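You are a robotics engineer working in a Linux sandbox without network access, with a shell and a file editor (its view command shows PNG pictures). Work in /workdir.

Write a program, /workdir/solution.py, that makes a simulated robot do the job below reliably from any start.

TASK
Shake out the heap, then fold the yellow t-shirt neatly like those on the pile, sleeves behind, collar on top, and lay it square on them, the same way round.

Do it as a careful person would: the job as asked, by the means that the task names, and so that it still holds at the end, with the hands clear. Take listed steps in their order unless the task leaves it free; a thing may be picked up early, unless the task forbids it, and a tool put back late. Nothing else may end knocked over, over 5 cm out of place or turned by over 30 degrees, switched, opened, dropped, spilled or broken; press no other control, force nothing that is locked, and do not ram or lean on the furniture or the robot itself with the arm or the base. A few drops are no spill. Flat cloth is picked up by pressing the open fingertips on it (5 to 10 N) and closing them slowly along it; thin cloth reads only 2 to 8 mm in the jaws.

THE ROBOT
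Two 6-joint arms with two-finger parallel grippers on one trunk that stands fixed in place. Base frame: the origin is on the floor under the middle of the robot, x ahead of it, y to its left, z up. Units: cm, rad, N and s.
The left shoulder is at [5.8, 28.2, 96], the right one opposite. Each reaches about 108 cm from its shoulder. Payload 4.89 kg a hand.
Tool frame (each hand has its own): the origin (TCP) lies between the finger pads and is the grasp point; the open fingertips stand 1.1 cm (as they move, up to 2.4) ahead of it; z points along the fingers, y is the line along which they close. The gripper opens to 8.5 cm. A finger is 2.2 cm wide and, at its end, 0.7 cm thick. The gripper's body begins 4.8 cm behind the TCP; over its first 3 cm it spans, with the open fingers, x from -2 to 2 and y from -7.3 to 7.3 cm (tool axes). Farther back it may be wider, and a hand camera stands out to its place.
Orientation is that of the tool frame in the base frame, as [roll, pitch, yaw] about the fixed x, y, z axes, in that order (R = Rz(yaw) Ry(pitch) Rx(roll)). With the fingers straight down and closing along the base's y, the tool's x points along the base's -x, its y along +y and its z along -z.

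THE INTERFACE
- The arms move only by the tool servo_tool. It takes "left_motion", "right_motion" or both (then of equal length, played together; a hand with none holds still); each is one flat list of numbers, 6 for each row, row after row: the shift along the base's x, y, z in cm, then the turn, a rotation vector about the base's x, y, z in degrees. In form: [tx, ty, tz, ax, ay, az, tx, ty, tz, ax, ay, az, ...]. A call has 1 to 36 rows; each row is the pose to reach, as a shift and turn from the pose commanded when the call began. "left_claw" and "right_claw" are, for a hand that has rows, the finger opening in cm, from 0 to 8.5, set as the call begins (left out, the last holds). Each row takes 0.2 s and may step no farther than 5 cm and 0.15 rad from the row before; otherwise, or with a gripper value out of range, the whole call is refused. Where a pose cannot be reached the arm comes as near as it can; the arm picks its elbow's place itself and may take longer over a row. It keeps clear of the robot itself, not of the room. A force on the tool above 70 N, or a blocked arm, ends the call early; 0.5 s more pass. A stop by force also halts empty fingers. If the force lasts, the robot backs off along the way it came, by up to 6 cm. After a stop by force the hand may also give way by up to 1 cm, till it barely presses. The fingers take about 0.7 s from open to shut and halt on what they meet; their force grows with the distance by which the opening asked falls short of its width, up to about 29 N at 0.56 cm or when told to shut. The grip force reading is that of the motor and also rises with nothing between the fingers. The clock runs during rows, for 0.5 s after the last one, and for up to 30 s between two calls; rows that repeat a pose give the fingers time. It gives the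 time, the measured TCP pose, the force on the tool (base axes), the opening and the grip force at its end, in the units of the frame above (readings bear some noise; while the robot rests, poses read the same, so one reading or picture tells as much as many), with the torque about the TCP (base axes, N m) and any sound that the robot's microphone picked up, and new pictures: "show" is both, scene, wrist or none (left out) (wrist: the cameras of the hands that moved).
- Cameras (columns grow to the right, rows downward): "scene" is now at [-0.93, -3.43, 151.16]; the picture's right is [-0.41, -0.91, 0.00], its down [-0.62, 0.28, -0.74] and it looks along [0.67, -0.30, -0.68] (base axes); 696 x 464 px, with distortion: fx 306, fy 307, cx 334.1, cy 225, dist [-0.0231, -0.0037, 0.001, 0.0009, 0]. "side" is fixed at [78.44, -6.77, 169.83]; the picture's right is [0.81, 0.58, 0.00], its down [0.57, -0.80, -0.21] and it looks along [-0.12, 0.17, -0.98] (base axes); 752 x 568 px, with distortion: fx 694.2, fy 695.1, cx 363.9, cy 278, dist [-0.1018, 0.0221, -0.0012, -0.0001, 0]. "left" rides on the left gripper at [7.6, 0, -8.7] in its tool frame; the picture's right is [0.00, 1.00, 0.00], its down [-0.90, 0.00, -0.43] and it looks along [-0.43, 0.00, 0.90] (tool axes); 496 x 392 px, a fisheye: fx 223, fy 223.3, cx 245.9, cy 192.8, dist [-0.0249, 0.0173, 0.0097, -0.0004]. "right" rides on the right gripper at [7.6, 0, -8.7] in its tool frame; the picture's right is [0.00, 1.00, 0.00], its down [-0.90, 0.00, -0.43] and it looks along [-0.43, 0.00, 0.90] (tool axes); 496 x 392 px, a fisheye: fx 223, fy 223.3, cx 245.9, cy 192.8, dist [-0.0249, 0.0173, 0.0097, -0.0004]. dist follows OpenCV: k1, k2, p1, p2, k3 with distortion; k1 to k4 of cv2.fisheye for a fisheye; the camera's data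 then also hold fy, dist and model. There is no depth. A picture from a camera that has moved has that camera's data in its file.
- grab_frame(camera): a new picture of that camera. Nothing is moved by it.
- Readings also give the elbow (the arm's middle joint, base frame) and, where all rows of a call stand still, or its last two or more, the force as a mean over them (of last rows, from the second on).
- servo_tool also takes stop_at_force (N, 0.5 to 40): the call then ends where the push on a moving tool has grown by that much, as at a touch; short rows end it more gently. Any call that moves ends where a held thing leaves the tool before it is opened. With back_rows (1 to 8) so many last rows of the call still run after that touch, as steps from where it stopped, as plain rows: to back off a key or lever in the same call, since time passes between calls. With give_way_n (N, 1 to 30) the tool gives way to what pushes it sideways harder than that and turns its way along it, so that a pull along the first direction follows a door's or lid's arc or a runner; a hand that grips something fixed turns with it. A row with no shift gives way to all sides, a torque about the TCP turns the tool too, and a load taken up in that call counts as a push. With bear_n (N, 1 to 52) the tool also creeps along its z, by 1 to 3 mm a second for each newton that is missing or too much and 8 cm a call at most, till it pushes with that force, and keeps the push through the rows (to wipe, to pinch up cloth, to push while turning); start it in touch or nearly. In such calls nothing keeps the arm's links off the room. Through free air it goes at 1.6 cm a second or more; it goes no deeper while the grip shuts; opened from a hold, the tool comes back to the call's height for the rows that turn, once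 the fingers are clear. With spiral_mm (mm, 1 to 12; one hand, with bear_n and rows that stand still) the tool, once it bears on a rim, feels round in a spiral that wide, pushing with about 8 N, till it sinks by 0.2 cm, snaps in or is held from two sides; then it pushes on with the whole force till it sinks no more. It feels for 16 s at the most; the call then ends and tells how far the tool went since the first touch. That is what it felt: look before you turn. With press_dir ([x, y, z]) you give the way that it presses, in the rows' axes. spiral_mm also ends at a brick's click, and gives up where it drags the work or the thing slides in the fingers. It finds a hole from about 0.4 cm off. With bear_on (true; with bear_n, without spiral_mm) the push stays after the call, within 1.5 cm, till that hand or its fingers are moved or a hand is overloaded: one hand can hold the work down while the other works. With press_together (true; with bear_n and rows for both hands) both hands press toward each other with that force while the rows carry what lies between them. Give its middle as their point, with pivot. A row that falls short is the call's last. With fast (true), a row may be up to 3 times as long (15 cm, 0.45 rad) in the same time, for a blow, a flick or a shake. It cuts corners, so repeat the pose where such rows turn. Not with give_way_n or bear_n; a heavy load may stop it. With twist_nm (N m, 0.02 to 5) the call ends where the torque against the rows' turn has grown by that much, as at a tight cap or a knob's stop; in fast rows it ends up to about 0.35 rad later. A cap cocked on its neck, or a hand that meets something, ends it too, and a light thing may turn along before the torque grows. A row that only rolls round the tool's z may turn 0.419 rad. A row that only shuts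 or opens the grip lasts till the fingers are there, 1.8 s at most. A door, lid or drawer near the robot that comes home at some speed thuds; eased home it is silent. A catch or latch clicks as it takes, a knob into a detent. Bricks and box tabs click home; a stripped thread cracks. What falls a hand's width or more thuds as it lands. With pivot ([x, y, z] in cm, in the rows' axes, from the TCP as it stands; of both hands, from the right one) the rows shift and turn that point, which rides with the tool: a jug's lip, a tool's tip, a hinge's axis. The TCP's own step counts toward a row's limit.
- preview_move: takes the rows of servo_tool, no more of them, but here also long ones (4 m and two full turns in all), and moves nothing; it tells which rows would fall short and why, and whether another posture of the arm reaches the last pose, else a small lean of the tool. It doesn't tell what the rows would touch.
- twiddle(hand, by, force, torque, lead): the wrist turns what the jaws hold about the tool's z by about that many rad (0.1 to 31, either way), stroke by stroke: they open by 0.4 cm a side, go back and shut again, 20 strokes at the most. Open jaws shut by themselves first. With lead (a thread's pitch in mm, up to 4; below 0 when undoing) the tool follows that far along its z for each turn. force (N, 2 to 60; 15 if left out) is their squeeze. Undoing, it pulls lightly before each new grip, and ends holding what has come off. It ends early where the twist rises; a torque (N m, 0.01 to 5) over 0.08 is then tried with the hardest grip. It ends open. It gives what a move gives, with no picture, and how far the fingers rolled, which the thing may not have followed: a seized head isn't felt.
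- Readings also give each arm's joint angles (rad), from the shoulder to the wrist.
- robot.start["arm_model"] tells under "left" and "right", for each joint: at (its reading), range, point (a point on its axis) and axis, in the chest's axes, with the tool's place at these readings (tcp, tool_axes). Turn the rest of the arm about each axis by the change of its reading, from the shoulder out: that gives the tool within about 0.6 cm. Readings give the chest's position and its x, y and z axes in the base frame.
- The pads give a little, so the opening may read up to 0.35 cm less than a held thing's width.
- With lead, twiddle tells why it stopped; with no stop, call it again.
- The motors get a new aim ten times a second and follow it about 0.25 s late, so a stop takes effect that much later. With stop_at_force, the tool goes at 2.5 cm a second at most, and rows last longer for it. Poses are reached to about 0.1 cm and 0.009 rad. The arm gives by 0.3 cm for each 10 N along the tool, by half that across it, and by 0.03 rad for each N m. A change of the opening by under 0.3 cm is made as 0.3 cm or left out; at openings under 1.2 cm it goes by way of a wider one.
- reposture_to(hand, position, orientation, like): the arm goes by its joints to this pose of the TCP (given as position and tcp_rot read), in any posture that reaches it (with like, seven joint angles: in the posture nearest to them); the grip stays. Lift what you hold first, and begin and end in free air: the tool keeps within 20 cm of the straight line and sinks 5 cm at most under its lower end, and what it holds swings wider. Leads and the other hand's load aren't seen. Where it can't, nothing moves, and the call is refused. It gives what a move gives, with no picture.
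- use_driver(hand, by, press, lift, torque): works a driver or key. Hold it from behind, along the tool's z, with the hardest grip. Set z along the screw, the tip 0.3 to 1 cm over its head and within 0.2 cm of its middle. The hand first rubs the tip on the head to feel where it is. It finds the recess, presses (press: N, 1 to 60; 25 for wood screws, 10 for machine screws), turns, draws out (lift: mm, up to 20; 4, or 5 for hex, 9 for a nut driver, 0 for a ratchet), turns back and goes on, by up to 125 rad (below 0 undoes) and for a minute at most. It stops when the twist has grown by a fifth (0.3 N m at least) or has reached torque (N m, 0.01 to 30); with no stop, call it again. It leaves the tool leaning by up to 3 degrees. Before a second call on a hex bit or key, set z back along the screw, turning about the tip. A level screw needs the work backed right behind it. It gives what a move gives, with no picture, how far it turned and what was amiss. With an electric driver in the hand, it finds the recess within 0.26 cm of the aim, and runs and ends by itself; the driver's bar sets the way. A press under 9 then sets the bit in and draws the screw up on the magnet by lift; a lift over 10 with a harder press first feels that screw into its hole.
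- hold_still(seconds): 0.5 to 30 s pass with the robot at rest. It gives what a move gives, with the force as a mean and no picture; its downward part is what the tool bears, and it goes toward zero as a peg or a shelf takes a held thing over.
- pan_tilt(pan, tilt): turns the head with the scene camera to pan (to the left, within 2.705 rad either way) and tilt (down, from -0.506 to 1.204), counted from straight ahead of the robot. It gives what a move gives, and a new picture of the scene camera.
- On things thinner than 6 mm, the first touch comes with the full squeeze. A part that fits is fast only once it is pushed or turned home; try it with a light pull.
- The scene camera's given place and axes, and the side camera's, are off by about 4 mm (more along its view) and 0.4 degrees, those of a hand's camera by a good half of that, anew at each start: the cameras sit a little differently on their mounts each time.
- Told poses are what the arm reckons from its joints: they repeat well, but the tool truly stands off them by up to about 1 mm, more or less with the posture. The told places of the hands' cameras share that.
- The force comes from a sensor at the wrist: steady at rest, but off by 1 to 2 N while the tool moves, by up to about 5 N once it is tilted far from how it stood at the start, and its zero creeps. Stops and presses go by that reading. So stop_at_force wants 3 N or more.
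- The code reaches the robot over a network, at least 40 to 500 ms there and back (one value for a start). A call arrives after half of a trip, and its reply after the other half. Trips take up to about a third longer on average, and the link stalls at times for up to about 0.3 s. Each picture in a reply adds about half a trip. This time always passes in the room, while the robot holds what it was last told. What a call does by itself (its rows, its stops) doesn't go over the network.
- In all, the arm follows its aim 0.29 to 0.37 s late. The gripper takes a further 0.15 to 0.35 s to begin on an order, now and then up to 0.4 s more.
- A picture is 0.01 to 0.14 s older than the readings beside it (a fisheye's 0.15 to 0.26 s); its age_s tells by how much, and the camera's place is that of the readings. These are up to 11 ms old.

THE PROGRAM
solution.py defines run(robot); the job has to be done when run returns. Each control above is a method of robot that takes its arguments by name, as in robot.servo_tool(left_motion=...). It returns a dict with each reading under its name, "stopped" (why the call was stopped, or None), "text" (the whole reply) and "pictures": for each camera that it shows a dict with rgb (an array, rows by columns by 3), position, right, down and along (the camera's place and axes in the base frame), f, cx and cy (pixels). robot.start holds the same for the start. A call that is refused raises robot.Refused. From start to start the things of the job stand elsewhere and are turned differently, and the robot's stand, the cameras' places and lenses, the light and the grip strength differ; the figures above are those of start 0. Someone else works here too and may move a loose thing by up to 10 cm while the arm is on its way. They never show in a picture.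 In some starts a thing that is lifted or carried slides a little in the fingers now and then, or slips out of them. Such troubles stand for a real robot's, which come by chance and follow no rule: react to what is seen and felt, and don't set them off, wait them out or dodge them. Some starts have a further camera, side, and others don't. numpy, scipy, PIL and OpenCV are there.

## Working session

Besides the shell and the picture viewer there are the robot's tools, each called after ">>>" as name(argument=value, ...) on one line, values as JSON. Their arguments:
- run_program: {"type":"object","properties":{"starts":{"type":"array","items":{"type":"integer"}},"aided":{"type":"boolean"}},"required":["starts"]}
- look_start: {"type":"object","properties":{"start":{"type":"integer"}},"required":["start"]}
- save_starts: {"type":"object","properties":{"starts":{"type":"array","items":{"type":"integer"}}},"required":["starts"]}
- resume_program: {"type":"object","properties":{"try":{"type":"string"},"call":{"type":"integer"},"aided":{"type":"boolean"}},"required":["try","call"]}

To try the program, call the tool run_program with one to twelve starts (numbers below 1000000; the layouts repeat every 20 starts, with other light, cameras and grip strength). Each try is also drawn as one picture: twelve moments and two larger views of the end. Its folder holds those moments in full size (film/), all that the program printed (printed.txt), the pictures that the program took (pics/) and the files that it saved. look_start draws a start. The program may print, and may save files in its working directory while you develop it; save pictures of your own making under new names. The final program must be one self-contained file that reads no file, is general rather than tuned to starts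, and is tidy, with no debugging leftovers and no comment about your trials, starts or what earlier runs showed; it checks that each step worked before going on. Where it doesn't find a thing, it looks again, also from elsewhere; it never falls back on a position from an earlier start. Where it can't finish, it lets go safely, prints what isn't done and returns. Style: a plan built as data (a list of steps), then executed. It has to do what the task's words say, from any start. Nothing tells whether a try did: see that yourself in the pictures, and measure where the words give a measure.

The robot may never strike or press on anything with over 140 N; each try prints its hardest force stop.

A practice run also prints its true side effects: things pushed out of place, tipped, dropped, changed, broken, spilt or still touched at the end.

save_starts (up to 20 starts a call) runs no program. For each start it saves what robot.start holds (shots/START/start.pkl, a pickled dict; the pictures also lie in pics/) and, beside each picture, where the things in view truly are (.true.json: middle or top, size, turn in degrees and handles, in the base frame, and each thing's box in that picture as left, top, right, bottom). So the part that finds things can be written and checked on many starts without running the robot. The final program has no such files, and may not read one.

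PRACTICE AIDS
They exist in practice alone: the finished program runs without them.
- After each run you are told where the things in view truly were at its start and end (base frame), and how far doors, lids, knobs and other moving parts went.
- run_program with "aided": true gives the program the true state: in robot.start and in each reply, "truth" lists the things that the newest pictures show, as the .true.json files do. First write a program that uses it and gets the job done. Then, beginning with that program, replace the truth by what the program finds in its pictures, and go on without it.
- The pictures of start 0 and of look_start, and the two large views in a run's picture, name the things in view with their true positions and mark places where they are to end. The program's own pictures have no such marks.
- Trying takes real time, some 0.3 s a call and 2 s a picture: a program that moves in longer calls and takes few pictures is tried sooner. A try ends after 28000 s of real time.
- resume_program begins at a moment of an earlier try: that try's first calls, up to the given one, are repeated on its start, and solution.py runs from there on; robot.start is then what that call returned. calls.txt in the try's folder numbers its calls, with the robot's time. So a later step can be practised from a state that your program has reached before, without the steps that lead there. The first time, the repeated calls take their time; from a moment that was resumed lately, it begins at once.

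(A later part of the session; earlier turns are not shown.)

```bash
cd /workdir; cat src/c_cam.py src/d_fit.py src/e_see.py
```

```text
# ---------------------------------------------------------------- the cameras

def lens(offsets):
    """Where a fisheye shows offsets (right, down, along), in radians from its middle."""
    radius = length(offsets[..., :2])
    return unit(offsets[..., :2]) * np.arctan2(radius, offsets[..., 2])[..., None]


def in_view(angles, opening=8.5):
    """How far directions are from the rim of a hand camera's picture and from the gripper in it."""
    side, down = abs(angles[..., 0]), angles[..., 1]
    inner = 0.038 * opening - 0.04
    finger = np.maximum.reduce([0.04 + 0.008 * opening - down, inner - side,
                                np.minimum(side - inner - 0.15 - 1.2 * down, 0.3 - down)])
    return np.minimum.reduce([1.06 - length(angles), down + 0.85, 0.53 - down, finger])


def project(picture, points):
    """Pixel places of points in a hand camera's picture, and whether it shows them."""
    angles = lens((points - picture["position"]) @ np.array([picture[axis] for axis in ("right", "down", "along")]).T)
    square = (angles ** 2).sum(-1, keepdims=True)
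    bent = angles * np.polyval([*picture["dist"][::-1], 1.0], square)
    pixels = bent * [picture["f"], picture["fy"]] + [picture["cx"], picture["cy"]]
    framed = ((pixels >= 1) & (pixels <= np.subtract(picture["rgb"].shape[1::-1], 2))).all(-1)
    return pixels, framed & (in_view(angles, picture["opening"]) > 0)


class Grid:
    """A square of a level plane, as seen from above: x runs up the rows and y to the left."""

    def __init__(self, centre, half, scale):
        self.scale, self.size = scale, int(2 * half * scale)
        self.corner = np.asarray(centre[:2], float) + half
        steps = np.arange(self.size) / scale
        self.points = self.corner - np.stack(np.meshgrid(steps, steps, indexing="ij"), -1)

    def cells(self, points):
        return (self.corner - points) * self.scale

    def at(self, image, points):
        cells = np.moveaxis(self.cells(np.asarray(points, float)), -1, 0)
        return ndimage.map_coordinates(image, cells.reshape(2, -1), order=1, mode="nearest").reshape(cells.shape[1:])

    def view(self, picture, height):
        """The picture laid on the plane at a height, and the cells that it shows."""
        pixels, seen = project(picture, at_height(self.points, height))
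        pixels = pixels.astype(np.float32)
        return cv2.remap(picture["rgb"], pixels[..., 0], pixels[..., 1], cv2.INTER_CUBIC).astype(np.float32), seen

    def fill(self, points):
        """The cells within the convex hull of points."""
        mask = np.zeros((self.size, self.size), np.uint8)
        hull = cv2.convexHull(np.round(self.cells(points)[:, ::-1] * 16).astype(np.int32))
        return cv2.fillConvexPoly(mask, hull, 1, shift=4) > 0

    def outline(self, mask):
        contours = cv2.findContours(mask.astype(np.uint8), cv2.RETR_EXTERNAL, cv2.CHAIN_APPROX_NONE)[0]
        return self.corner - max(contours, key=len)[:, 0, ::-1] / self.scale

    def depth(self, mask):
        """Distance from the mask's edge: above zero inside it, below zero outside."""
        inner, outer = (cv2.distanceTransform(m.astype(np.uint8), cv2.DIST_L2, 5) for m in (mask, ~mask))
        return np.where(mask, inner - 0.5, 0.5 - outer) / self.scale

    def area(self, mask):
        return mask.sum() / self.scale ** 2

    def opened(self, mask, radius):
        """The mask without the parts that are too narrow for a disc."""
        core = self.depth(mask) > radius
        return mask & (self.depth(core) >= -radius) if core.any() else core

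    def pieces(self, mask, least):
        """The mask's connected parts of at least an area, the largest first."""
        labels, count = ndimage.label(mask)
        sizes = np.bincount(labels.ravel(), minlength=count + 1)[1:] / self.scale ** 2
        return [labels == k + 1 for k in np.argsort(-sizes) if sizes[k] >= least]


def tints(image):
    """For each cell, the logarithms of red and blue against green, and that of green."""
    red, green, blue = np.moveaxis(np.log(cv2.GaussianBlur(image, (0, 0), 0.7).clip(0) + 4), -1, 0)
    return np.dstack([red - green, blue - green, green])


class Sight:
    """A picture laid on a level plane, and what is yellow or blue in it."""

    def __init__(self, grid, picture, height):
        self.grid, self.picture, self.height = grid, picture, height
        self.image, self.seen = grid.view(picture, height)
        self.tint = tints(self.image)
        self.red, self.blue, self.light = np.moveaxis(self.tint - picture["ground"], -1, 0)
        glare = np.clip((self.image[..., 1] - 170) / 60, 0, 1)
        self.yellow = self.seen & (self.blue < 0.12 * glare - 0.32) & (self.red < 0.33) & (self.light > -1.7)
        self.azure = self.seen & (self.blue - self.red > 0.55) & (self.light > -1.2)

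    def shadow_of(self, polygon, top):
        """The cells that a block on the plane covers in this view."""
        eye = self.picture["position"]
        cast = eye[:2] + (polygon - eye[:2]) * (eye[2] - self.height) / (eye[2] - top)
        return self.grid.fill(np.vstack([polygon, cast]))


def ground_tint(picture):
    """The tint of the table: the commonest one of the warm, fairly light parts of a picture."""
    tint = tints(picture["rgb"].astype(np.float32))[::3, ::3].reshape(-1, 3)
    warmth = tint[:, 0] - tint[:, 1]
    wood = (warmth > 0.12) & (tint[:, 1] > -0.45) & (tint[:, 2] > np.percentile(tint[:, 2], 55))
    return np.median(tint[wood] if wood.sum() > 200 else tint, 0)


def rectangle(points, yaw):
    """The smallest rectangle round points: its frame, turned as near as can be to a heading, and size."""
    angle = cv2.minAreaRect(points.astype(np.float32))[2]
    frame = Frame([0, 0], yaw + wrap(angle - yaw, 90))
    low, high = frame.into(points).min(0), frame.into(points).max(0)
    return Frame(frame.out((low + high) / 2), frame.yaw), high - low


# ---------------------------------------------------------------- the shape of a t-shirt

# Half the outline of a t-shirt that lies flat: across from its middle, and up from its hem.
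PATTERN = np.array([(0, 0), (17.6, 0), (17.6, 28.8), (21, 27.6), (26.3, 36.3), (14.6, 43.6), (6.5, 46.8),
                    (5.8, 47.8), (3, 46.3), (0, 45.9)])
HALF_WIDTH, SHIRT_LENGTH = PATTERN[1, 0], PATTERN[:, 1].max()
CHEST = 22.0   # from the print's middle to the collar's tips
SIDES = (1, -1)


def mirrored(points):
    return np.vstack([points, np.asarray(points)[::-1] * [-1, 1]])


def refine(misses, guesses, scales):
    fits = [optimize.least_squares(lambda step: misses(guess + step * scales), np.ones(len(scales)), loss="cauchy",
                                   f_scale=0.6, diff_step=0.05, max_nfev=20) for guess in np.subtract(guesses, scales)]
    best = int(np.argmin([fit.cost for fit in fits]))
    return guesses[best] + (fits[best].x - 1) * scales, fits[best].fun


def find_print(sight, within):
    """The middle of the print within a mask, and the heading from its dark part to its red one."""
    grid = sight.grid
    ink = ndimage.binary_opening(within & sight.seen & ~sight.yellow, iterations=2)
    around = sight.yellow & (grid.depth(ink) > -2.5)
    if not around.any():
        return None, None
    dark = (sight.red < 0.1) & (sight.blue > -0.15) & (sight.light < np.median(sight.light[around]) - 0.37)
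    reds, darks = grid.pieces(ink & (sight.red > 0.33), 4), grid.pieces(ink & dark, 12)
    if not reds and not darks:
        return None, None
    middles = [grid.points[pieces[0]].mean(0) for pieces in (reds, darks) if pieces]
    whole = len(middles) == 2 and 4 < length(middles[0] - middles[1]) < 10
    return np.mean(middles, 0), bearing(middles[0] - middles[1]) if whole else None


class Shirt:
    """How the shirt lies on the table, as far as a picture tells."""

    def __init__(self, sight, mask):
        self.sight, self.grid, self.mask = sight, sight.grid, mask
        self.depth, self.area = self.grid.depth(mask), self.grid.area(mask)
        self.outline = spaced(self.grid.outline(mask), 0.5)
        self.centre = self.grid.points[mask].mean(0)
        self.print, self.print_yaw = find_print(sight, mask)
        self.skirt, self.skirt_miss = self.fit_skirt() if self.area > 850 else (None, np.inf)
        self.front, self.size = self.fit_front() if self.print_yaw is not None else (None, 0.0)

    def within(self, points):
        return self.grid.at(self.depth, points)

    def inset(self, point, distance):
        """A place a little inside a point of the outline, and the heading into the cloth there."""
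        near = self.mask & (length(self.grid.points - point) < 4.5)
        inward = unit(self.grid.points[near].mean(0) - point)
        return point + distance * inward, bearing(inward)

    def tips(self):
        """The middles and areas of the narrow ends that stick out of a heap."""
        narrow = ndimage.binary_opening(self.mask & ~self.grid.opened(self.mask, 2.6), iterations=2)
        return [(self.grid.points[piece].mean(0), self.grid.area(piece)) for piece in self.grid.pieces(narrow, 0.4)]

    def corners(self):
        """The two points of the outline that are farthest apart, and the one farthest from their line."""
        gaps = length(self.outline[:, None] - self.outline)
        first, second = self.outline[list(np.unravel_index(gaps.argmax(), gaps.shape))]
        return first, second, self.outline[abs((self.outline - first) @ across(second - first)).argmax()]

    def extent(self, frame, places, axis):
        """Where the cloth begins and ends along one axis of a frame, at places on the other."""
        steps = np.arange(-32.0, 56.0, 0.2)
        points = np.stack(np.broadcast_arrays(steps, np.reshape(places, (-1, 1)))[::1 - 2 * axis], -1)
        cloth = self.within(frame.out(points)) > 0
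        return steps[cloth.argmax(1)] * cloth.any(1), steps[::-1][cloth[:, ::-1].argmax(1)] * cloth.any(1)

    def fit_skirt(self):
        """The frame in which the hem and the sides next to it lie open, if they do, and how far they are off it."""
        edges = mirrored(spaced([(0.5, 0), (HALF_WIDTH, 0), (HALF_WIDTH, 20)], 1.5, False))
        bare = mirrored(spaced([(0.5, -3), (HALF_WIDTH + 3, -3), (HALF_WIDTH + 3, 18)], 3.0, False))
        inner = lattice(np.arange(-13, 14, 6.5), np.arange(4, 23, 6.0))
        shifts = lattice(np.arange(-6, 7, 2.0), np.arange(-28, -11, 2.0))[:, None]
        trials = []
        for yaw in np.arange(0, 360, 6.0):
            frame = Frame(self.centre, yaw)
            on, off, under = (self.within(frame.out(part + shifts)) for part in (edges, bare, inner))
            cost = abs(on).clip(0, 3).mean(1) + (off + 1).clip(0, 3).mean(1) + (1 - under).clip(0, 3).mean(1)
            if self.print is not None:
                cost += 0.15 * abs(frame.into(self.print)[0] - shifts[:, 0, 0])
            if self.print_yaw is not None:
                cost += abs(wrap(yaw - self.print_yaw)) > 50
            trials.append((cost.min(), *frame.out(shifts[cost.argmin(), 0]), yaw))
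        pose, misses = refine(lambda pose: self.within(Frame(pose[:2], pose[2]).out(edges)),
                              np.array([min(trials)[1:]]), np.array([1, 1, 3]))
        miss = abs(misses).clip(0, 4).mean()
        return Frame(pose[:2], pose[2]) if miss < (1.4 if self.area > 1420 else 1.12) else None, miss

    def fit_front(self):
        """If the shirt lies face up at full length: its frame, from print, collar and hem, and that length."""
        hem = spaced([(-7.5, 0), (7.5, 0)], 1.0, False)
        collar = mirrored(spaced([(8.0, 46.2), *PATTERN[6:]], 0.7, False)) - [0, SHIRT_LENGTH]
        sides = lattice([-HALF_WIDTH, HALF_WIDTH], [3, 6, 9, 12])

        def misses(pose):
            frame, (size, hem_skew, collar_skew) = Frame(pose[:2], pose[2]), pose[3:]
            edges = np.vstack([hem + hem[:, ::-1] * hem_skew, collar + collar[:, :1] * [0, collar_skew] + [0, size]])
            priors = [2 * frame.into(self.print)[0], 5 * hem_skew, 8 * collar_skew]
            return np.concatenate([self.within(frame.out(edges)), priors, self.within(frame.out(sides)).clip(-2.5, 2.5)])

        guesses = []
        for turn in (-8, 0, 8):
            frame = Frame(self.print, self.print_yaw + turn)
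            low, high = (np.median(ends) for ends in self.extent(frame, [-2, 0, 2], 1))
            guesses.append([*frame.out([0, low]), frame.yaw, high - low + 1.8, 0, 0])
        pose, miss = refine(misses, np.array(guesses), np.array([1, 1, 2, 1, 0.05, 0.05]))
        frame, size = Frame(pose[:2], pose[2]), pose[3]
        whole = abs(size - SHIRT_LENGTH + 0.6) < 4.2 and abs(size - frame.into(self.print)[1] - CHEST) < 2.0
        flat = abs(miss[:-len(sides)]).mean() < 0.5 and abs(pose[4:]).max() < 0.22
        return (frame, size) if whole and flat else (None, 0.0)

    def edge(self, side):
        """A side's edge as a line (its distance from the middle at hem and collar), and its greatest bulge."""
        levels = np.linspace(2.5, self.size - 5.5, 40)
        distances = side * self.extent(self.front, levels, 0)[int(side > 0)]
        line = np.polyfit(levels, distances, 1)
        return np.polyval(line, [0, self.size]), abs(distances - np.polyval(line, levels)).max()

# ---------------------------------------------------------------- looking

USUAL_TABLE = 75.0
LOOKOUTS = ((52, 25), (48, -12), (48, 65), (72, 20))


def find_board(sights):
    """The points of the blue board that lies under something yellow."""
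    grid = sights[0].grid
    azure, yellow = (np.any([getattr(sight, colour) for sight in sights], 0) for colour in ("azure", "yellow"))
    rims = [azure & (grid.depth(piece) > -5) for piece in grid.pieces(yellow, 80)]
    rim = max(rims, key=np.sum, default=azure & False)
    pieces = grid.pieces(rim, 3)
    return grid.points[np.any(pieces, 0)] if pieces and grid.area(rim) > 15 else None


def find_level(pictures, grid, heights, chosen):
    """The height at which two pictures agree best on the cells that `chosen` picks from each."""
    def likeness(height):
        sights = [Sight(grid, picture, height) for picture in pictures]
        cells = ndimage.binary_erosion(chosen(sights[0]) & chosen(sights[1]), iterations=3)
        a, b = ((sight.tint - cv2.GaussianBlur(sight.tint, (0, 0), 2.0))[cells] * [1, 1, 0.5] for sight in sights)
        return (a * b).sum() / np.sqrt((a * a).sum() * (b * b).sum() + 1e-9)

    rough = max(heights, key=likeness)
    return max(rough + np.arange(-0.8, 0.9, 0.2), key=likeness)


def find_edge(sights, start, way, stretch):
    """How far from a point the table goes on in a direction, judged along a stretch across it."""
    steps = np.arange(0.0, 100.0, 0.5)
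    lines = start + steps[:, None, None] * way + np.arange(*stretch, 1.0)[:, None] * across(way)
    strength, known = np.zeros(len(steps)), np.zeros(len(steps), bool)
    for sight in sights:
        grid = sight.grid
        plain = grid.at(grid.depth(sight.seen & ~sight.yellow & ~sight.azure), lines) > 2
        change = np.dstack([grid.at(layer, lines + way) - grid.at(layer, lines - way)
                            for layer in (sight.red, sight.blue, 0.3 * sight.light)])
        for k in np.flatnonzero(plain.sum(1) >= 20):
            along = length(ndimage.uniform_filter1d(change[k, plain[k]], 5, axis=0))
            strength[k], known[k] = max(strength[k], np.percentile(along, 30)), True
    found = np.flatnonzero(strength > 0.075)
    if len(found):
        return steps[found[0] + strength[found[0]:found[0] + 5].argmax()]
    return steps[known].max() if known.any() else 0.0


def survey(pictures, centre):
    """The room, from two pictures of one camera on either side of the pile and one of the other."""
    def bare(sight):
        return sight.seen & (sight.grid.depth(sight.yellow | sight.azure) < -1.5)

    def cloth(sight):
        return sight.seen & (sight.grid.depth(sight.yellow) > -2.5) & (length(sight.grid.points - centre) < 17)

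    height = find_level(pictures[:2], Grid(centre, 48, 1.5), USUAL_TABLE + np.arange(-12, 12.5, 1.0), bare)
    points = find_board([Sight(Grid(centre, 36, 4), picture, height + 0.7) for picture in pictures[:2]])
    if points is None:
        raise Setback("the pile is not to be seen")
    board, size = rectangle(points, 0.0)
    centre = board.origin
    top = find_level(pictures[:2], Grid(centre, 20, 3), height + np.arange(1.0, 16.0, 0.8), cloth)
    grid = Grid(centre + [20, 25], 95, 2)
    sights = [Sight(grid, picture, height) for picture in pictures]
    rim = size.max() / 2
    front, back, right, left = (
        centre[axis] + sign * (rim + find_edge(sights, centre + sign * rim * way, sign * way, stretch))
        for axis, sign, way, stretch in ((0, -1, heading(0), (-45, 25)), (0, 1, heading(0), (-25, 45)),
                                         (1, -1, heading(90), (-12, 50)), (1, 1, heading(90), (-50, 12))))
    room = Room(height, front, back, right, left, board, size, top + 1.2, np.zeros((0, 2)))
    odd = np.any([sight.seen & ((sight.blue - sight.red > 0.35) | (sight.light < -1.0))
                  & (grid.depth(sight.yellow) < -6) for sight in sights[:2]], 0)
    odd &= (room.inside(grid.points) > 3) & (room.off_pile(grid.points) > 4)
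    for piece in grid.pieces(ndimage.binary_closing(odd, iterations=4), 12):
        room.clutter = np.vstack([room.clutter, spaced(grid.outline(piece), 4.0)])
    return room, sights


@dataclass
class Top:
    """The top of the pile, in the board's frame."""
    bounds: np.ndarray   # its lowest and its highest coordinates
    bulk: np.ndarray     # the same for its edges without what sticks out
    mark: np.ndarray     # where its print is, if that shows


class Eyes:
    """Takes the hands' cameras to where they see something."""

    def __init__(self, body):
        self.body = body
        self.mounts = {}
        for hand in HANDS:
            picture, back = body.state["pictures"][hand], body.turn(hand).inv()
            self.mounts[hand] = (back.apply(picture["position"] - np.array(body.state[hand + "_position"])),
                                 back.apply([picture[axis] for axis in ("right", "down", "along")]))

    def picture(self, hand):
        """The picture of a hand's camera that came with the last reply."""
        picture = self.body.state["pictures"][hand]
        return dict(picture, opening=self.body.width(hand), ground=ground_tint(picture))

    def from_above(self, places):
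        """Pictures from hands that hang high over places on the table."""
        goals = {hand: self.body.arms[hand].least_lean([*place, USUAL_TABLE + 46, 0, 0, 0])
                 for hand, place in places.items()}
        self.body.transit(goals, claw=8.5, rest=1, show="wrist")
        return [self.picture(hand) for hand in places]

    def find_room(self):
        picture = self.picture("left")
        for lookout in (*LOOKOUTS, None):
            points = find_board([Sight(Grid(picture["position"], 70, 2), picture, USUAL_TABLE)])
            if points is not None:
                break
            if lookout is None:
                raise Setback("the pile is not to be seen")
            picture, = self.from_above({"left": lookout})
        centre = (points.min(0) + points.max(0)) / 2
        pictures = self.from_above({"left": centre + [-2, -20]})
        pictures += self.from_above({"left": centre + [12, 26], "right": centre + [10, -24]})
        self.body.room, sights = survey(pictures, centre)
        return sights

    def look(self, points, height, distance, over=None):
        """A picture of points at a height, from as nearly over a place (or their middle) as can be."""
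        body = self.body
        centre = (points.min(0) + points.max(0)) / 2 if over is None else over
        best = None
        for hand, arm in body.arms.items():
            azimuth = arm.azimuth(centre)
            out, aside, rise, yaw = lattice(np.arange(-20, 13, 4.0), [-8, 0, 8], [0, 5, 10, 15], np.arange(-90, 91, 45)).T
            places = Frame(centre, azimuth).out(np.column_stack([aside, out]))
            poses = arm.least_lean(np.column_stack([places, height + distance + rise, azimuth + yaw, 0 * places]))
            axes = np.stack(tool_axes(poses), 1)
            eyes = poses[:, :3] + self.mounts[hand][0] @ axes
            offsets = (at_height(points, height) - eyes[:, None]) @ np.swapaxes(self.mounts[hand][1] @ axes, 1, 2)
            gaps = np.minimum.reduce([arm.wrist(poses)[3], body.room.clearance(*arm.balls(poses)), body.apart(
                *(poses if other == hand else body.parked(other) for other in HANDS)) - 1])
            cost = 500 * np.maximum(0.03 - in_view(lens(offsets)).min(1), 0) + length(eyes[:, :2] - centre)
            cost += 0.5 * rise + 0.06 * abs(yaw) + 1e3 * (gaps < 0)
            if best is None or cost.min() < best[0]:
                best = cost.min(), hand, poses[cost.argmin()]
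        body.transit({best[1]: best[2]}, claw=8.5, rest=1, show="wrist")
        return self.picture(best[1])

    def cloth_in(self, sight):
        """The largest piece of yellow cloth that lies beside the pile, with its print."""
        room, grid = self.body.room, sight.grid
        pile = sight.shadow_of(room.board.out(box(room.board_size)), room.pile_top)
        pieces = grid.pieces(sight.yellow & ~pile & (room.inside(grid.points) > -12), 70)
        if not pieces:
            return None
        return ndimage.binary_fill_holes(ndimage.binary_closing(pieces[0], iterations=2))

    def pile_moved(self, picture):
        """Whether a picture shows the board outside its known place; if so it is found anew."""
        room = self.body.room
        grid = Grid(room.board.origin, 32, 4)
        off = room.off_pile(grid.points)
        if grid.area(Sight(grid, picture, room.height + 1.1).azure & (off > 1.5) & (off < 10)) < 15:
            return False
        picture = self.look(room.board.out(box(room.board_size + 16)), room.height, 42)
        points = find_board([Sight(grid, picture, room.height + 1.1)])
        if points is not None:
            board, size = rectangle(points, room.board.yaw)
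            if abs(size - room.board_size).max() < 3.0:
                room.board = board
        return True

    def find_shirt(self, outline):
        """Looks where the shirt should be, and elsewhere till the whole of it is in view.

        Gives None if there is no cloth beside the pile."""
        room, shirt = self.body.room, None
        places = [[(room.front + room.back) / 2, y] for y in np.linspace(room.right + 20, min(room.left - 20, 95), 3)]
        for attempt in range(7):
            picture = self.look(outline, room.height, 26 + 4 * min(attempt, 3))
            self.pile_moved(picture)
            grid = Grid((outline.min(0) + outline.max(0)) / 2, 48, 4)
            sight = Sight(grid, picture, room.height + 0.9)
            mask = self.cloth_in(sight)
            if mask is not None:
                shirt = Shirt(sight, mask)
                if grid.depth(np.pad(sight.seen[1:-1, 1:-1], 1))[mask].min() > 0.7:
                    break
                outline = spaced(grid.outline(grid.depth(mask) > -5), 6.0)
            elif places:
                outline = places.pop(0) + box([60, 60])
            else:
                break
        return shirt

    def view_pile(self, rise, margin, *places):
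        """Measures the pile, up to a margin round its board and at a height over its top.

        Each part is taken from the picture that was made most nearly over it."""
        room = self.body.room
        for _ in range(3):
            outline, height = room.board.out(box(room.board_size + 6)), room.pile_top + rise
            pictures = [self.look(outline, height, 26, room.board.out(place)) for place in places]
            if not self.pile_moved(pictures[-1]):
                break
        grid = Grid(room.board.origin, 30, 5)
        sights = [Sight(grid, picture, height) for picture in pictures]
        nearest = np.argmin([length(grid.points - sight.picture["position"][:2]) + 1e3 * ~sight.seen
                             for sight in sights], 0)
        yellow = np.choose(nearest, [sight.yellow for sight in sights]) & (room.off_pile(grid.points) < margin)
        pieces = [piece for piece in grid.pieces(grid.opened(yellow, 0.3), 100)
                  if room.off_pile(grid.points[piece].mean(0)) < 0]
        if not pieces:
            raise Setback("the pile is not to be seen")
        mark, _ = find_print(sights[0], grid.fill(grid.points[pieces[0]]))
        cloth = room.board.into(grid.points[pieces[0]])
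        lines = [(cloth[:, axis], np.round(cloth[:, 1 - axis])) for axis in (0, 1)]
        bulk = [[np.median([end(values[line == k]) for k in np.unique(line)]) for values, line in lines]
                for end in (np.min, np.max)]
        return Top(np.array([cloth.min(0), cloth.max(0)]), np.array(bulk), mark if mark is None else room.board.into(mark))

    def still_there(self, shirt, hand, point):
        """Whether a hand that hangs over a point sees the cloth there as it lay."""
        grid = Grid(point, 7, 3)
        sight = Sight(grid, self.picture(hand), self.body.room.height + 0.9)
        cells = sight.seen & (shirt.within(grid.points) > 1.0) & (length(grid.points - point) < 7)
        return grid.area(cells) < 6 or sight.yellow[cells].mean() > 0.55
```

```bash
cd /workdir; cat src/f_act.py
```

```text
# ---------------------------------------------------------------- handling cloth

PRESS = 7.0      # N on the open fingertips
HOLDING = 0.12   # the least opening with cloth in the fingers
STACK = 0.52     # the least opening with all layers of a folded strip in them
TIPS = 2.8       # how high the TCP is when the fingertips touch


@dataclass
class Move:
    """Pinching the cloth, lifting it and laying it down so that it takes the shape of a model."""
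    points: np.ndarray        # where to pinch
    closings: list            # the headings along which the fingers close
    marks: np.ndarray         # the same points in the model
    outline: np.ndarray       # the model's outline
    course: list              # the hands' way down: how far back over the cloth, and how high
    carry: float = 0.0        # the height at which it hangs free; none if part of it stays on the table
    sequel: object = None     # how awkward the next move is, given a map from the model to the table
    target: Frame = None      # where the model is to lie, if that is not left free
    level: float = 0.0        # how high above the table the cloth lies
    opening: float = 4.0
    stacked: bool = False     # whether the layers under the top one must be in the fingers too
    slide: tuple = (0.0, 0.0)  # shift of the hands while they close
    stretch: float = 0.0      # how much wider than the marks the hands go: till taut, if the cloth hangs free
    shake: bool = False
    pace: float = 3.3         # cm a row while laying
    cost: float = 0.0


@dataclass
class Way:
    """How a move is made: the pinches, and where the hands end, with the cloth to one side of their line."""
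    pinches: dict
    centre: np.ndarray
    angle: float
    side: float
    span: float
    place: Frame

    def ends(self):
        return self.centre + np.outer([0.5, -0.5], self.span * heading(self.angle))


class Hands:
    """Plans and makes moves."""

    def __init__(self, body, eyes):
        self.body, self.eyes, self.room = body, eyes, body.room
        self.touches = []

    def strain(self, hand, points, height, most_lean):
        """The cost of taking a hand to points: a little for leaning, much for being out of reach."""
        reach = [self.body.arms[hand].reach(points, self.room.height + TIPS + height, lean) for lean in (0, most_lean)]
        wall = points[..., 0] - self.room.back + 5.5
        crowding = sum((32 - length(points - arm.base[:2])).clip(0) for other, arm in self.body.arms.items() if other != hand)
        return 8 / (height + 10) * (1 - reach[0]).clip(0) + 10 * (np.maximum(1 - reach[1], wall)).clip(0) + crowding

    def crossing(self, left, right):
        """The cost of one hand standing in the way of the other arm."""
        cost = 0.0
        for arm, own, other in zip(self.body.arms.values(), (left, right), (right, left)):
            off = 90 + wrap(arm.side * (bearing(other - own) - arm.azimuth(own)) + 90)
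            cost = cost + 0.04 * (60 - off).clip(0) + 0.6 * (22 - off).clip(0)
        return cost

    def effort(self, left, right, either_way=False):
        """How awkward it is to pinch at two points."""
        cost = self.strain("left", left, 0, 42) + self.strain("right", right, 0, 42) + self.crossing(left, right)
        return np.minimum(cost, self.effort(right, left)) if either_way else cost

    def places(self, move, marks):
        """Where the hands can end a move: cost, their centre, and the heading from the right to the left one."""
        room, middle = self.room, np.mean(list(marks.values()), 0)
        along = bearing(marks["left"] - marks["right"]) if len(marks) == 2 else 0.0
        if move.target is not None:
            return [(0.0, move.target.out(middle), 90 + wrap(move.target.yaw + along - 180))]
        centres = lattice(np.arange(room.front + 2, room.back - 5, 2.0), np.arange(room.right + 2, room.left, 2.0))
        centres = centres[np.min([self.strain(hand, centres, 0, 60) for hand in marks], 0) < 40]
        grid = Grid([room.back - 40, room.right + 70], 130, 1)
        things, edges = room.off_things(grid.points), room.inside(grid.points)
        rim, side = spaced(move.outline, 3.5), self.side(move, marks)
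        outline = np.vstack([rim, (rim[::4] + rim.mean(0)) / 2])
        found = []
        for angle in np.arange(-22.5, 203, 7.5) if len(marks) == 2 else np.arange(-180, 180, 10.0):
            turn = Frame([0, 0], angle - along + 90)
            ends = {hand: centres + turn.out(mark - middle) for hand, mark in marks.items()}
            back, height = move.course[0]
            cost = sum(self.strain(hand, end, 2, 60) + self.strain(hand, end + back * side * across(heading(angle)),
                                                                    height, 80) for hand, end in ends.items())
            cost += 0.5 * self.crossing(ends["left"], ends["right"]) if len(marks) == 2 else 0.0
            best = np.argsort(cost)[:700]
            cost, spots = cost[best], centres[best]
            cells = grid.cells(spots[:, None] + turn.out(outline - middle)).round().astype(int).clip(0, grid.size - 1)
            gap, over = things[cells[..., 0], cells[..., 1]].min(1), (2 - edges[cells[..., 0], cells[..., 1]]).clip(0)
            cost += np.interp(gap, [-20, 0.5, 3.5, 8], [200, 12, 1.5, 0]) + 8 * over.mean(1) + 0.8 * over.max(1)
            if move.sequel:
                cost += move.sequel(lambda point: spots + turn.out(point - middle))
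            found += [(cost[k], spots[k], angle) for k in np.argsort(cost)[[0, 6]]]
        return sorted(found, key=lambda place: place[0])[:8]

    @staticmethod
    def side(move, marks):
        """To which side of the hands' line the cloth trails."""
        line = marks["left"] - marks["right"] if len(marks) == 2 else heading(0.0)
        return np.sign(across(line) @ (np.mean(move.outline, 0) - np.mean(list(marks.values()), 0)))

    def pinches(self, points, yaws, level):
        """Poses whose fingertips touch points, and what they cost in lean and twist."""
        body, height = self.body, self.room.height + level + TIPS + 0.1
        poses = body.stances({hand: [*point, height] for hand, point in points.items()}, yaws, 1.2, level=True)
        for pose in poses.values():
            pose[:2] -= 1.6 * np.sin(np.radians(length(pose[4:]))) * unit(pose[4:])
        cost = sum(0.12 * abs(pose[3] - yaws[hand]) + 0.06 * length(pose[4:]) for hand, pose in poses.items())
        return poses, cost + 20 * max(-body.course_margin([body.above(poses, 9), poses]), 0)

    def grasps(self, move):
        """Which hand can take which point and how it is turned: marks, poses and cost."""
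        count = len(move.points)
        for hands in itertools.permutations(HANDS, count):
            points = dict(zip(hands, move.points))
            if sum(self.strain(hand, point, 0, 48) for hand, point in points.items()) > 60:
                continue
            azimuths = {hand: self.body.arms[hand].azimuth(point) for hand, point in points.items()}
            choices = []
            for flips in itertools.product((90, -90), repeat=count):
                yaws = {hand: azimuths[hand] + wrap(closing + flip - azimuths[hand])
                        for hand, closing, flip in zip(hands, move.closings, flips)}
                poses, cost = self.pinches(points, yaws, move.level)
                if cost < 40:
                    choices.append((poses, cost))
            if choices:
                yield dict(zip(hands, np.asarray(move.marks, float))), choices

    @staticmethod
    def line(poses):
        """The centre of the hands and the heading from the right one to the left."""
        places = [pose[:2] for pose in poses.values()]
        if len(poses) == 1:
            return places[0], next(iter(poses.values()))[3]
        return np.mean(places, 0), 90 + wrap(bearing(poses["left"][:2] - poses["right"][:2]) - 90)

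    def holding(self, way, centre, angle, height, span):
        """The poses of the hands that hold the cloth, each turned with their line as far as it can."""
        turn = angle - self.line(way.pinches)[1]
        points = {hand: [*(centre + self.body.arms[hand].side * span / 2 * heading(angle)),
                         self.room.height + TIPS + height] for hand in way.pinches}
        yaws = {hand: pose[3] + turn for hand, pose in way.pinches.items()}
        return self.body.stances(points, yaws, 0.4 if height > 15 else 0.9)

    def lifting(self, move, way):
        """Key poses from the pinch to where the cloth hangs free, over the place that it is to take."""
        if not move.carry:
            return []
        centre, angle = self.line(way.pinches)
        span = 2 * length(next(iter(way.pinches.values()))[:2] - centre)
        back = move.course[0][0] * (0.6 if move.shake or move.stretch else 1.0)
        shift = way.centre + back * way.side * across(heading(way.angle)) - centre
        first = next((share for share in (0.0, 0.25, 0.5) if all(self.body.arms[hand].reach(
            pose[:2] + share * shift, pose[2] + move.carry, 50) > 0 for hand, pose in way.pinches.items())), 0.7)
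        stages = [(0.1 * first, 0.0, move.level + 7.0), (first, 0.0, 0.9 * move.carry)]
        stages += [(first + (1 - first) * share, share, move.carry)
                   for share in np.linspace(0, 1, int(abs(way.angle - angle) / 25) + 2)[1:]]
        return [self.holding(way, centre + moved * shift, angle + turned * (way.angle - angle), height, span)
                for moved, turned, height in stages]

    def laying(self, move, way):
        trail = way.side * across(heading(way.angle))
        return [self.holding(way, way.centre + back * trail, way.angle, height, way.span) for back, height in move.course]

    def margin(self, move, way, *before):
        """The least room that the arms have from some key poses on, till they have laid the cloth and left it."""
        keys = [*before, *self.laying(move, way)]
        return self.body.course_margin([*keys, self.body.above(keys[-1], 9.0)])

    def make_room(self, move, way):
        """Shifts the end of a move a little, if the hands' real distance leaves no room for them there."""
        ways, steps = [], np.arange(-7.0, 8.0, 3.5)
        for shift in sorted(lattice(steps, steps), key=length):
            shifted = replace(way, centre=way.centre + shift, place=Frame(way.place.origin + shift, way.place.yaw))
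            ways.append((self.margin(move, shifted), shifted))
            if ways[-1][0] > 0:
                break
        return max(ways, key=lambda trial: trial[0])[1]

    def plan(self, moves):
        """The easiest of some moves and the way to make it, or None if the arms can make none."""
        options = []
        for move in moves:
            for marks, choices in self.grasps(move):
                pair = len(marks) == 2
                middle, side = np.mean(list(marks.values()), 0), self.side(move, marks)
                line = marks["left"] - marks["right"] if pair else np.zeros(2)
                for (cost, centre, angle), (poses, strain) in itertools.product(self.places(move, marks), choices):
                    turn = angle - self.line(poses)[1]
                    for hand, pose in poses.items():
                        arm = self.body.arms[hand]
                        roll = max(abs(pose[3] - arm.azimuth(pose)), abs(pose[3] + turn - arm.azimuth(centre)))
                        strain += 0.01 * roll + 0.15 * max(roll - 130, 0)
                    place = Frame([0, 0], angle - bearing(line) + 90)
                    way = Way(poses, centre, angle, side, length(line), Frame(centre - place.out(middle), place.yaw))
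                    options.append((move.cost + cost + strain + 0.015 * abs(turn), move, way))
        best = None
        for cost, move, way in sorted(options, key=lambda option: option[0])[:14]:
            if best is not None and cost > best[0] - 1:
                break
            margin = self.margin(move, way, way.pinches, *self.lifting(move, way))
            cost += 25 * max(-margin, 0)
            if margin > -1.2 and (best is None or cost < best[0]):
                best = cost, move, way
        return best and best[1:]

    def pinch(self, move, poses, force):
        """From just above, presses the open fingertips on the cloth and closes them along it."""
        body, room = self.body, self.room
        bias = np.mean([body.state[hand + "_ft_force"][2] for hand in poses])
        press = dict(bear_n=float(np.clip(force + bias, 3, 12)), press_dir=[0, 0, -1])
        known = self.touches and not move.level
        body.go([body.above(poses, 0.0 if known else 1.4)], step=3.2)
        body.nudge(poses, rows=2 if known else 8, **press)
        body.nudge(poses, move.slide if any(move.slide) else 0.3 * heading(move.closings[0]), rows=6, claw=0.0, **press)
        pressing = [hand for hand in poses if body.state[hand + "_ft_force"][2] - bias > 3]
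        self.touches += [body.pose(hand)[2] - TIPS for hand in pressing]
        if self.touches:
            room.pile_top += min(self.touches) - room.height
            room.height = min(self.touches)

    def bite_deeper(self, move, poses):
        """Lifted a little, the pinched cloth draws the layers under it into a ridge; the fingers take that anew."""
        body = self.body
        for bite, rise in enumerate((3.0, 1.7)):
            body.go([body.above(poses, rise)], step=1.5)
            if bite and min(body.width(hand) for hand in poses) > STACK:
                return
            body.nudge(poses, claw=move.opening - 0.5)
            self.pinch(move, poses, PRESS - 2)

    def held(self):
        return [hand for hand in HANDS if HOLDING < self.body.width(hand) < 2.0]

    def check_grip(self, hands):
        if set(hands) - set(self.held()):
            raise Setback("the cloth is not in the fingers")

    def pull_taut(self, most):
        """Moves the hands apart till the cloth between them is taut; gives the distance to keep."""
        body = self.body
        poses = body.poses()
        line = poses["left"][:2] - poses["right"][:2]
        shift = max(most - length(line), 1.0) / 2 * np.array([*unit(line), 0, 0, 0, 0])
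        keys = {hand: [body.arms[hand].least_lean(pose + body.arms[hand].side * shift)] for hand, pose in poses.items()}
        body.play(body.route(keys, step=max(length(shift) / 35, 0.45)), stop_at_force=3.5)
        return length(body.pose("left")[:2] - body.pose("right")[:2]) - 1.0

    def shake(self, hands):
        poses = self.body.poses(hands)
        centre, angle = self.line(poses)
        way = across(heading(angle)) if len(poses) == 2 else unit(centre)
        swing = np.array([*(-6.0 * np.sign(way @ centre) * way), -3.5, 0, 0, 0])
        beats = np.array([1, 2, 1, 0, 1, 2, 1, 0, 1, 0, 0])[:, None]
        for size in (1.0, 0.5):
            rows = {hand: pose + size * beats * swing for hand, pose in poses.items()}
            if self.body.margin(rows) > -0.5:
                self.body.play(rows, fast=True)
                return

    def let_go(self, hands, opening):
        if hands:
            self.body.nudge(hands, claw=opening)
            with suppress(Setback):
                self.body.go([self.body.above(self.body.poses(hands), 9.0)])

    def lay(self, move, way):
        keys = self.laying(move, way)
        if move.carry:
            self.body.go(keys[:1], step=1.3 * move.pace, rest=2)
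            self.check_grip(way.pinches)
        self.body.go(keys[bool(move.carry):], step=move.pace)
        self.let_go(way.pinches, move.opening)

    def make(self, shirt, move, way):
        """Makes a move, checking that the cloth is where it was seen and is in the fingers; gives the way taken."""
        body, hands = self.body, list(way.pinches)
        body.transit(body.above(way.pinches, 9.0), claw=move.opening, rest=1, show="wrist")
        if shirt and not all(self.eyes.still_there(shirt, hand, pose[:2]) for hand, pose in way.pinches.items()):
            raise Setback("the shirt has been moved")
        self.pinch(move, way.pinches, PRESS)
        if move.stacked:
            self.bite_deeper(move, way.pinches)
        self.check_grip(hands)
        if move.carry:
            body.go(self.lifting(move, way), step=1.35 * move.pace)
            self.check_grip(hands)
        way = replace(way, span=way.span + move.stretch)
        if move.stretch and move.carry:
            way = self.make_room(move, replace(way, span=self.pull_taut(way.span)))
        if move.shake:
            self.shake(hands)
            self.check_grip(hands)
        self.lay(move, way)
        return way
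```

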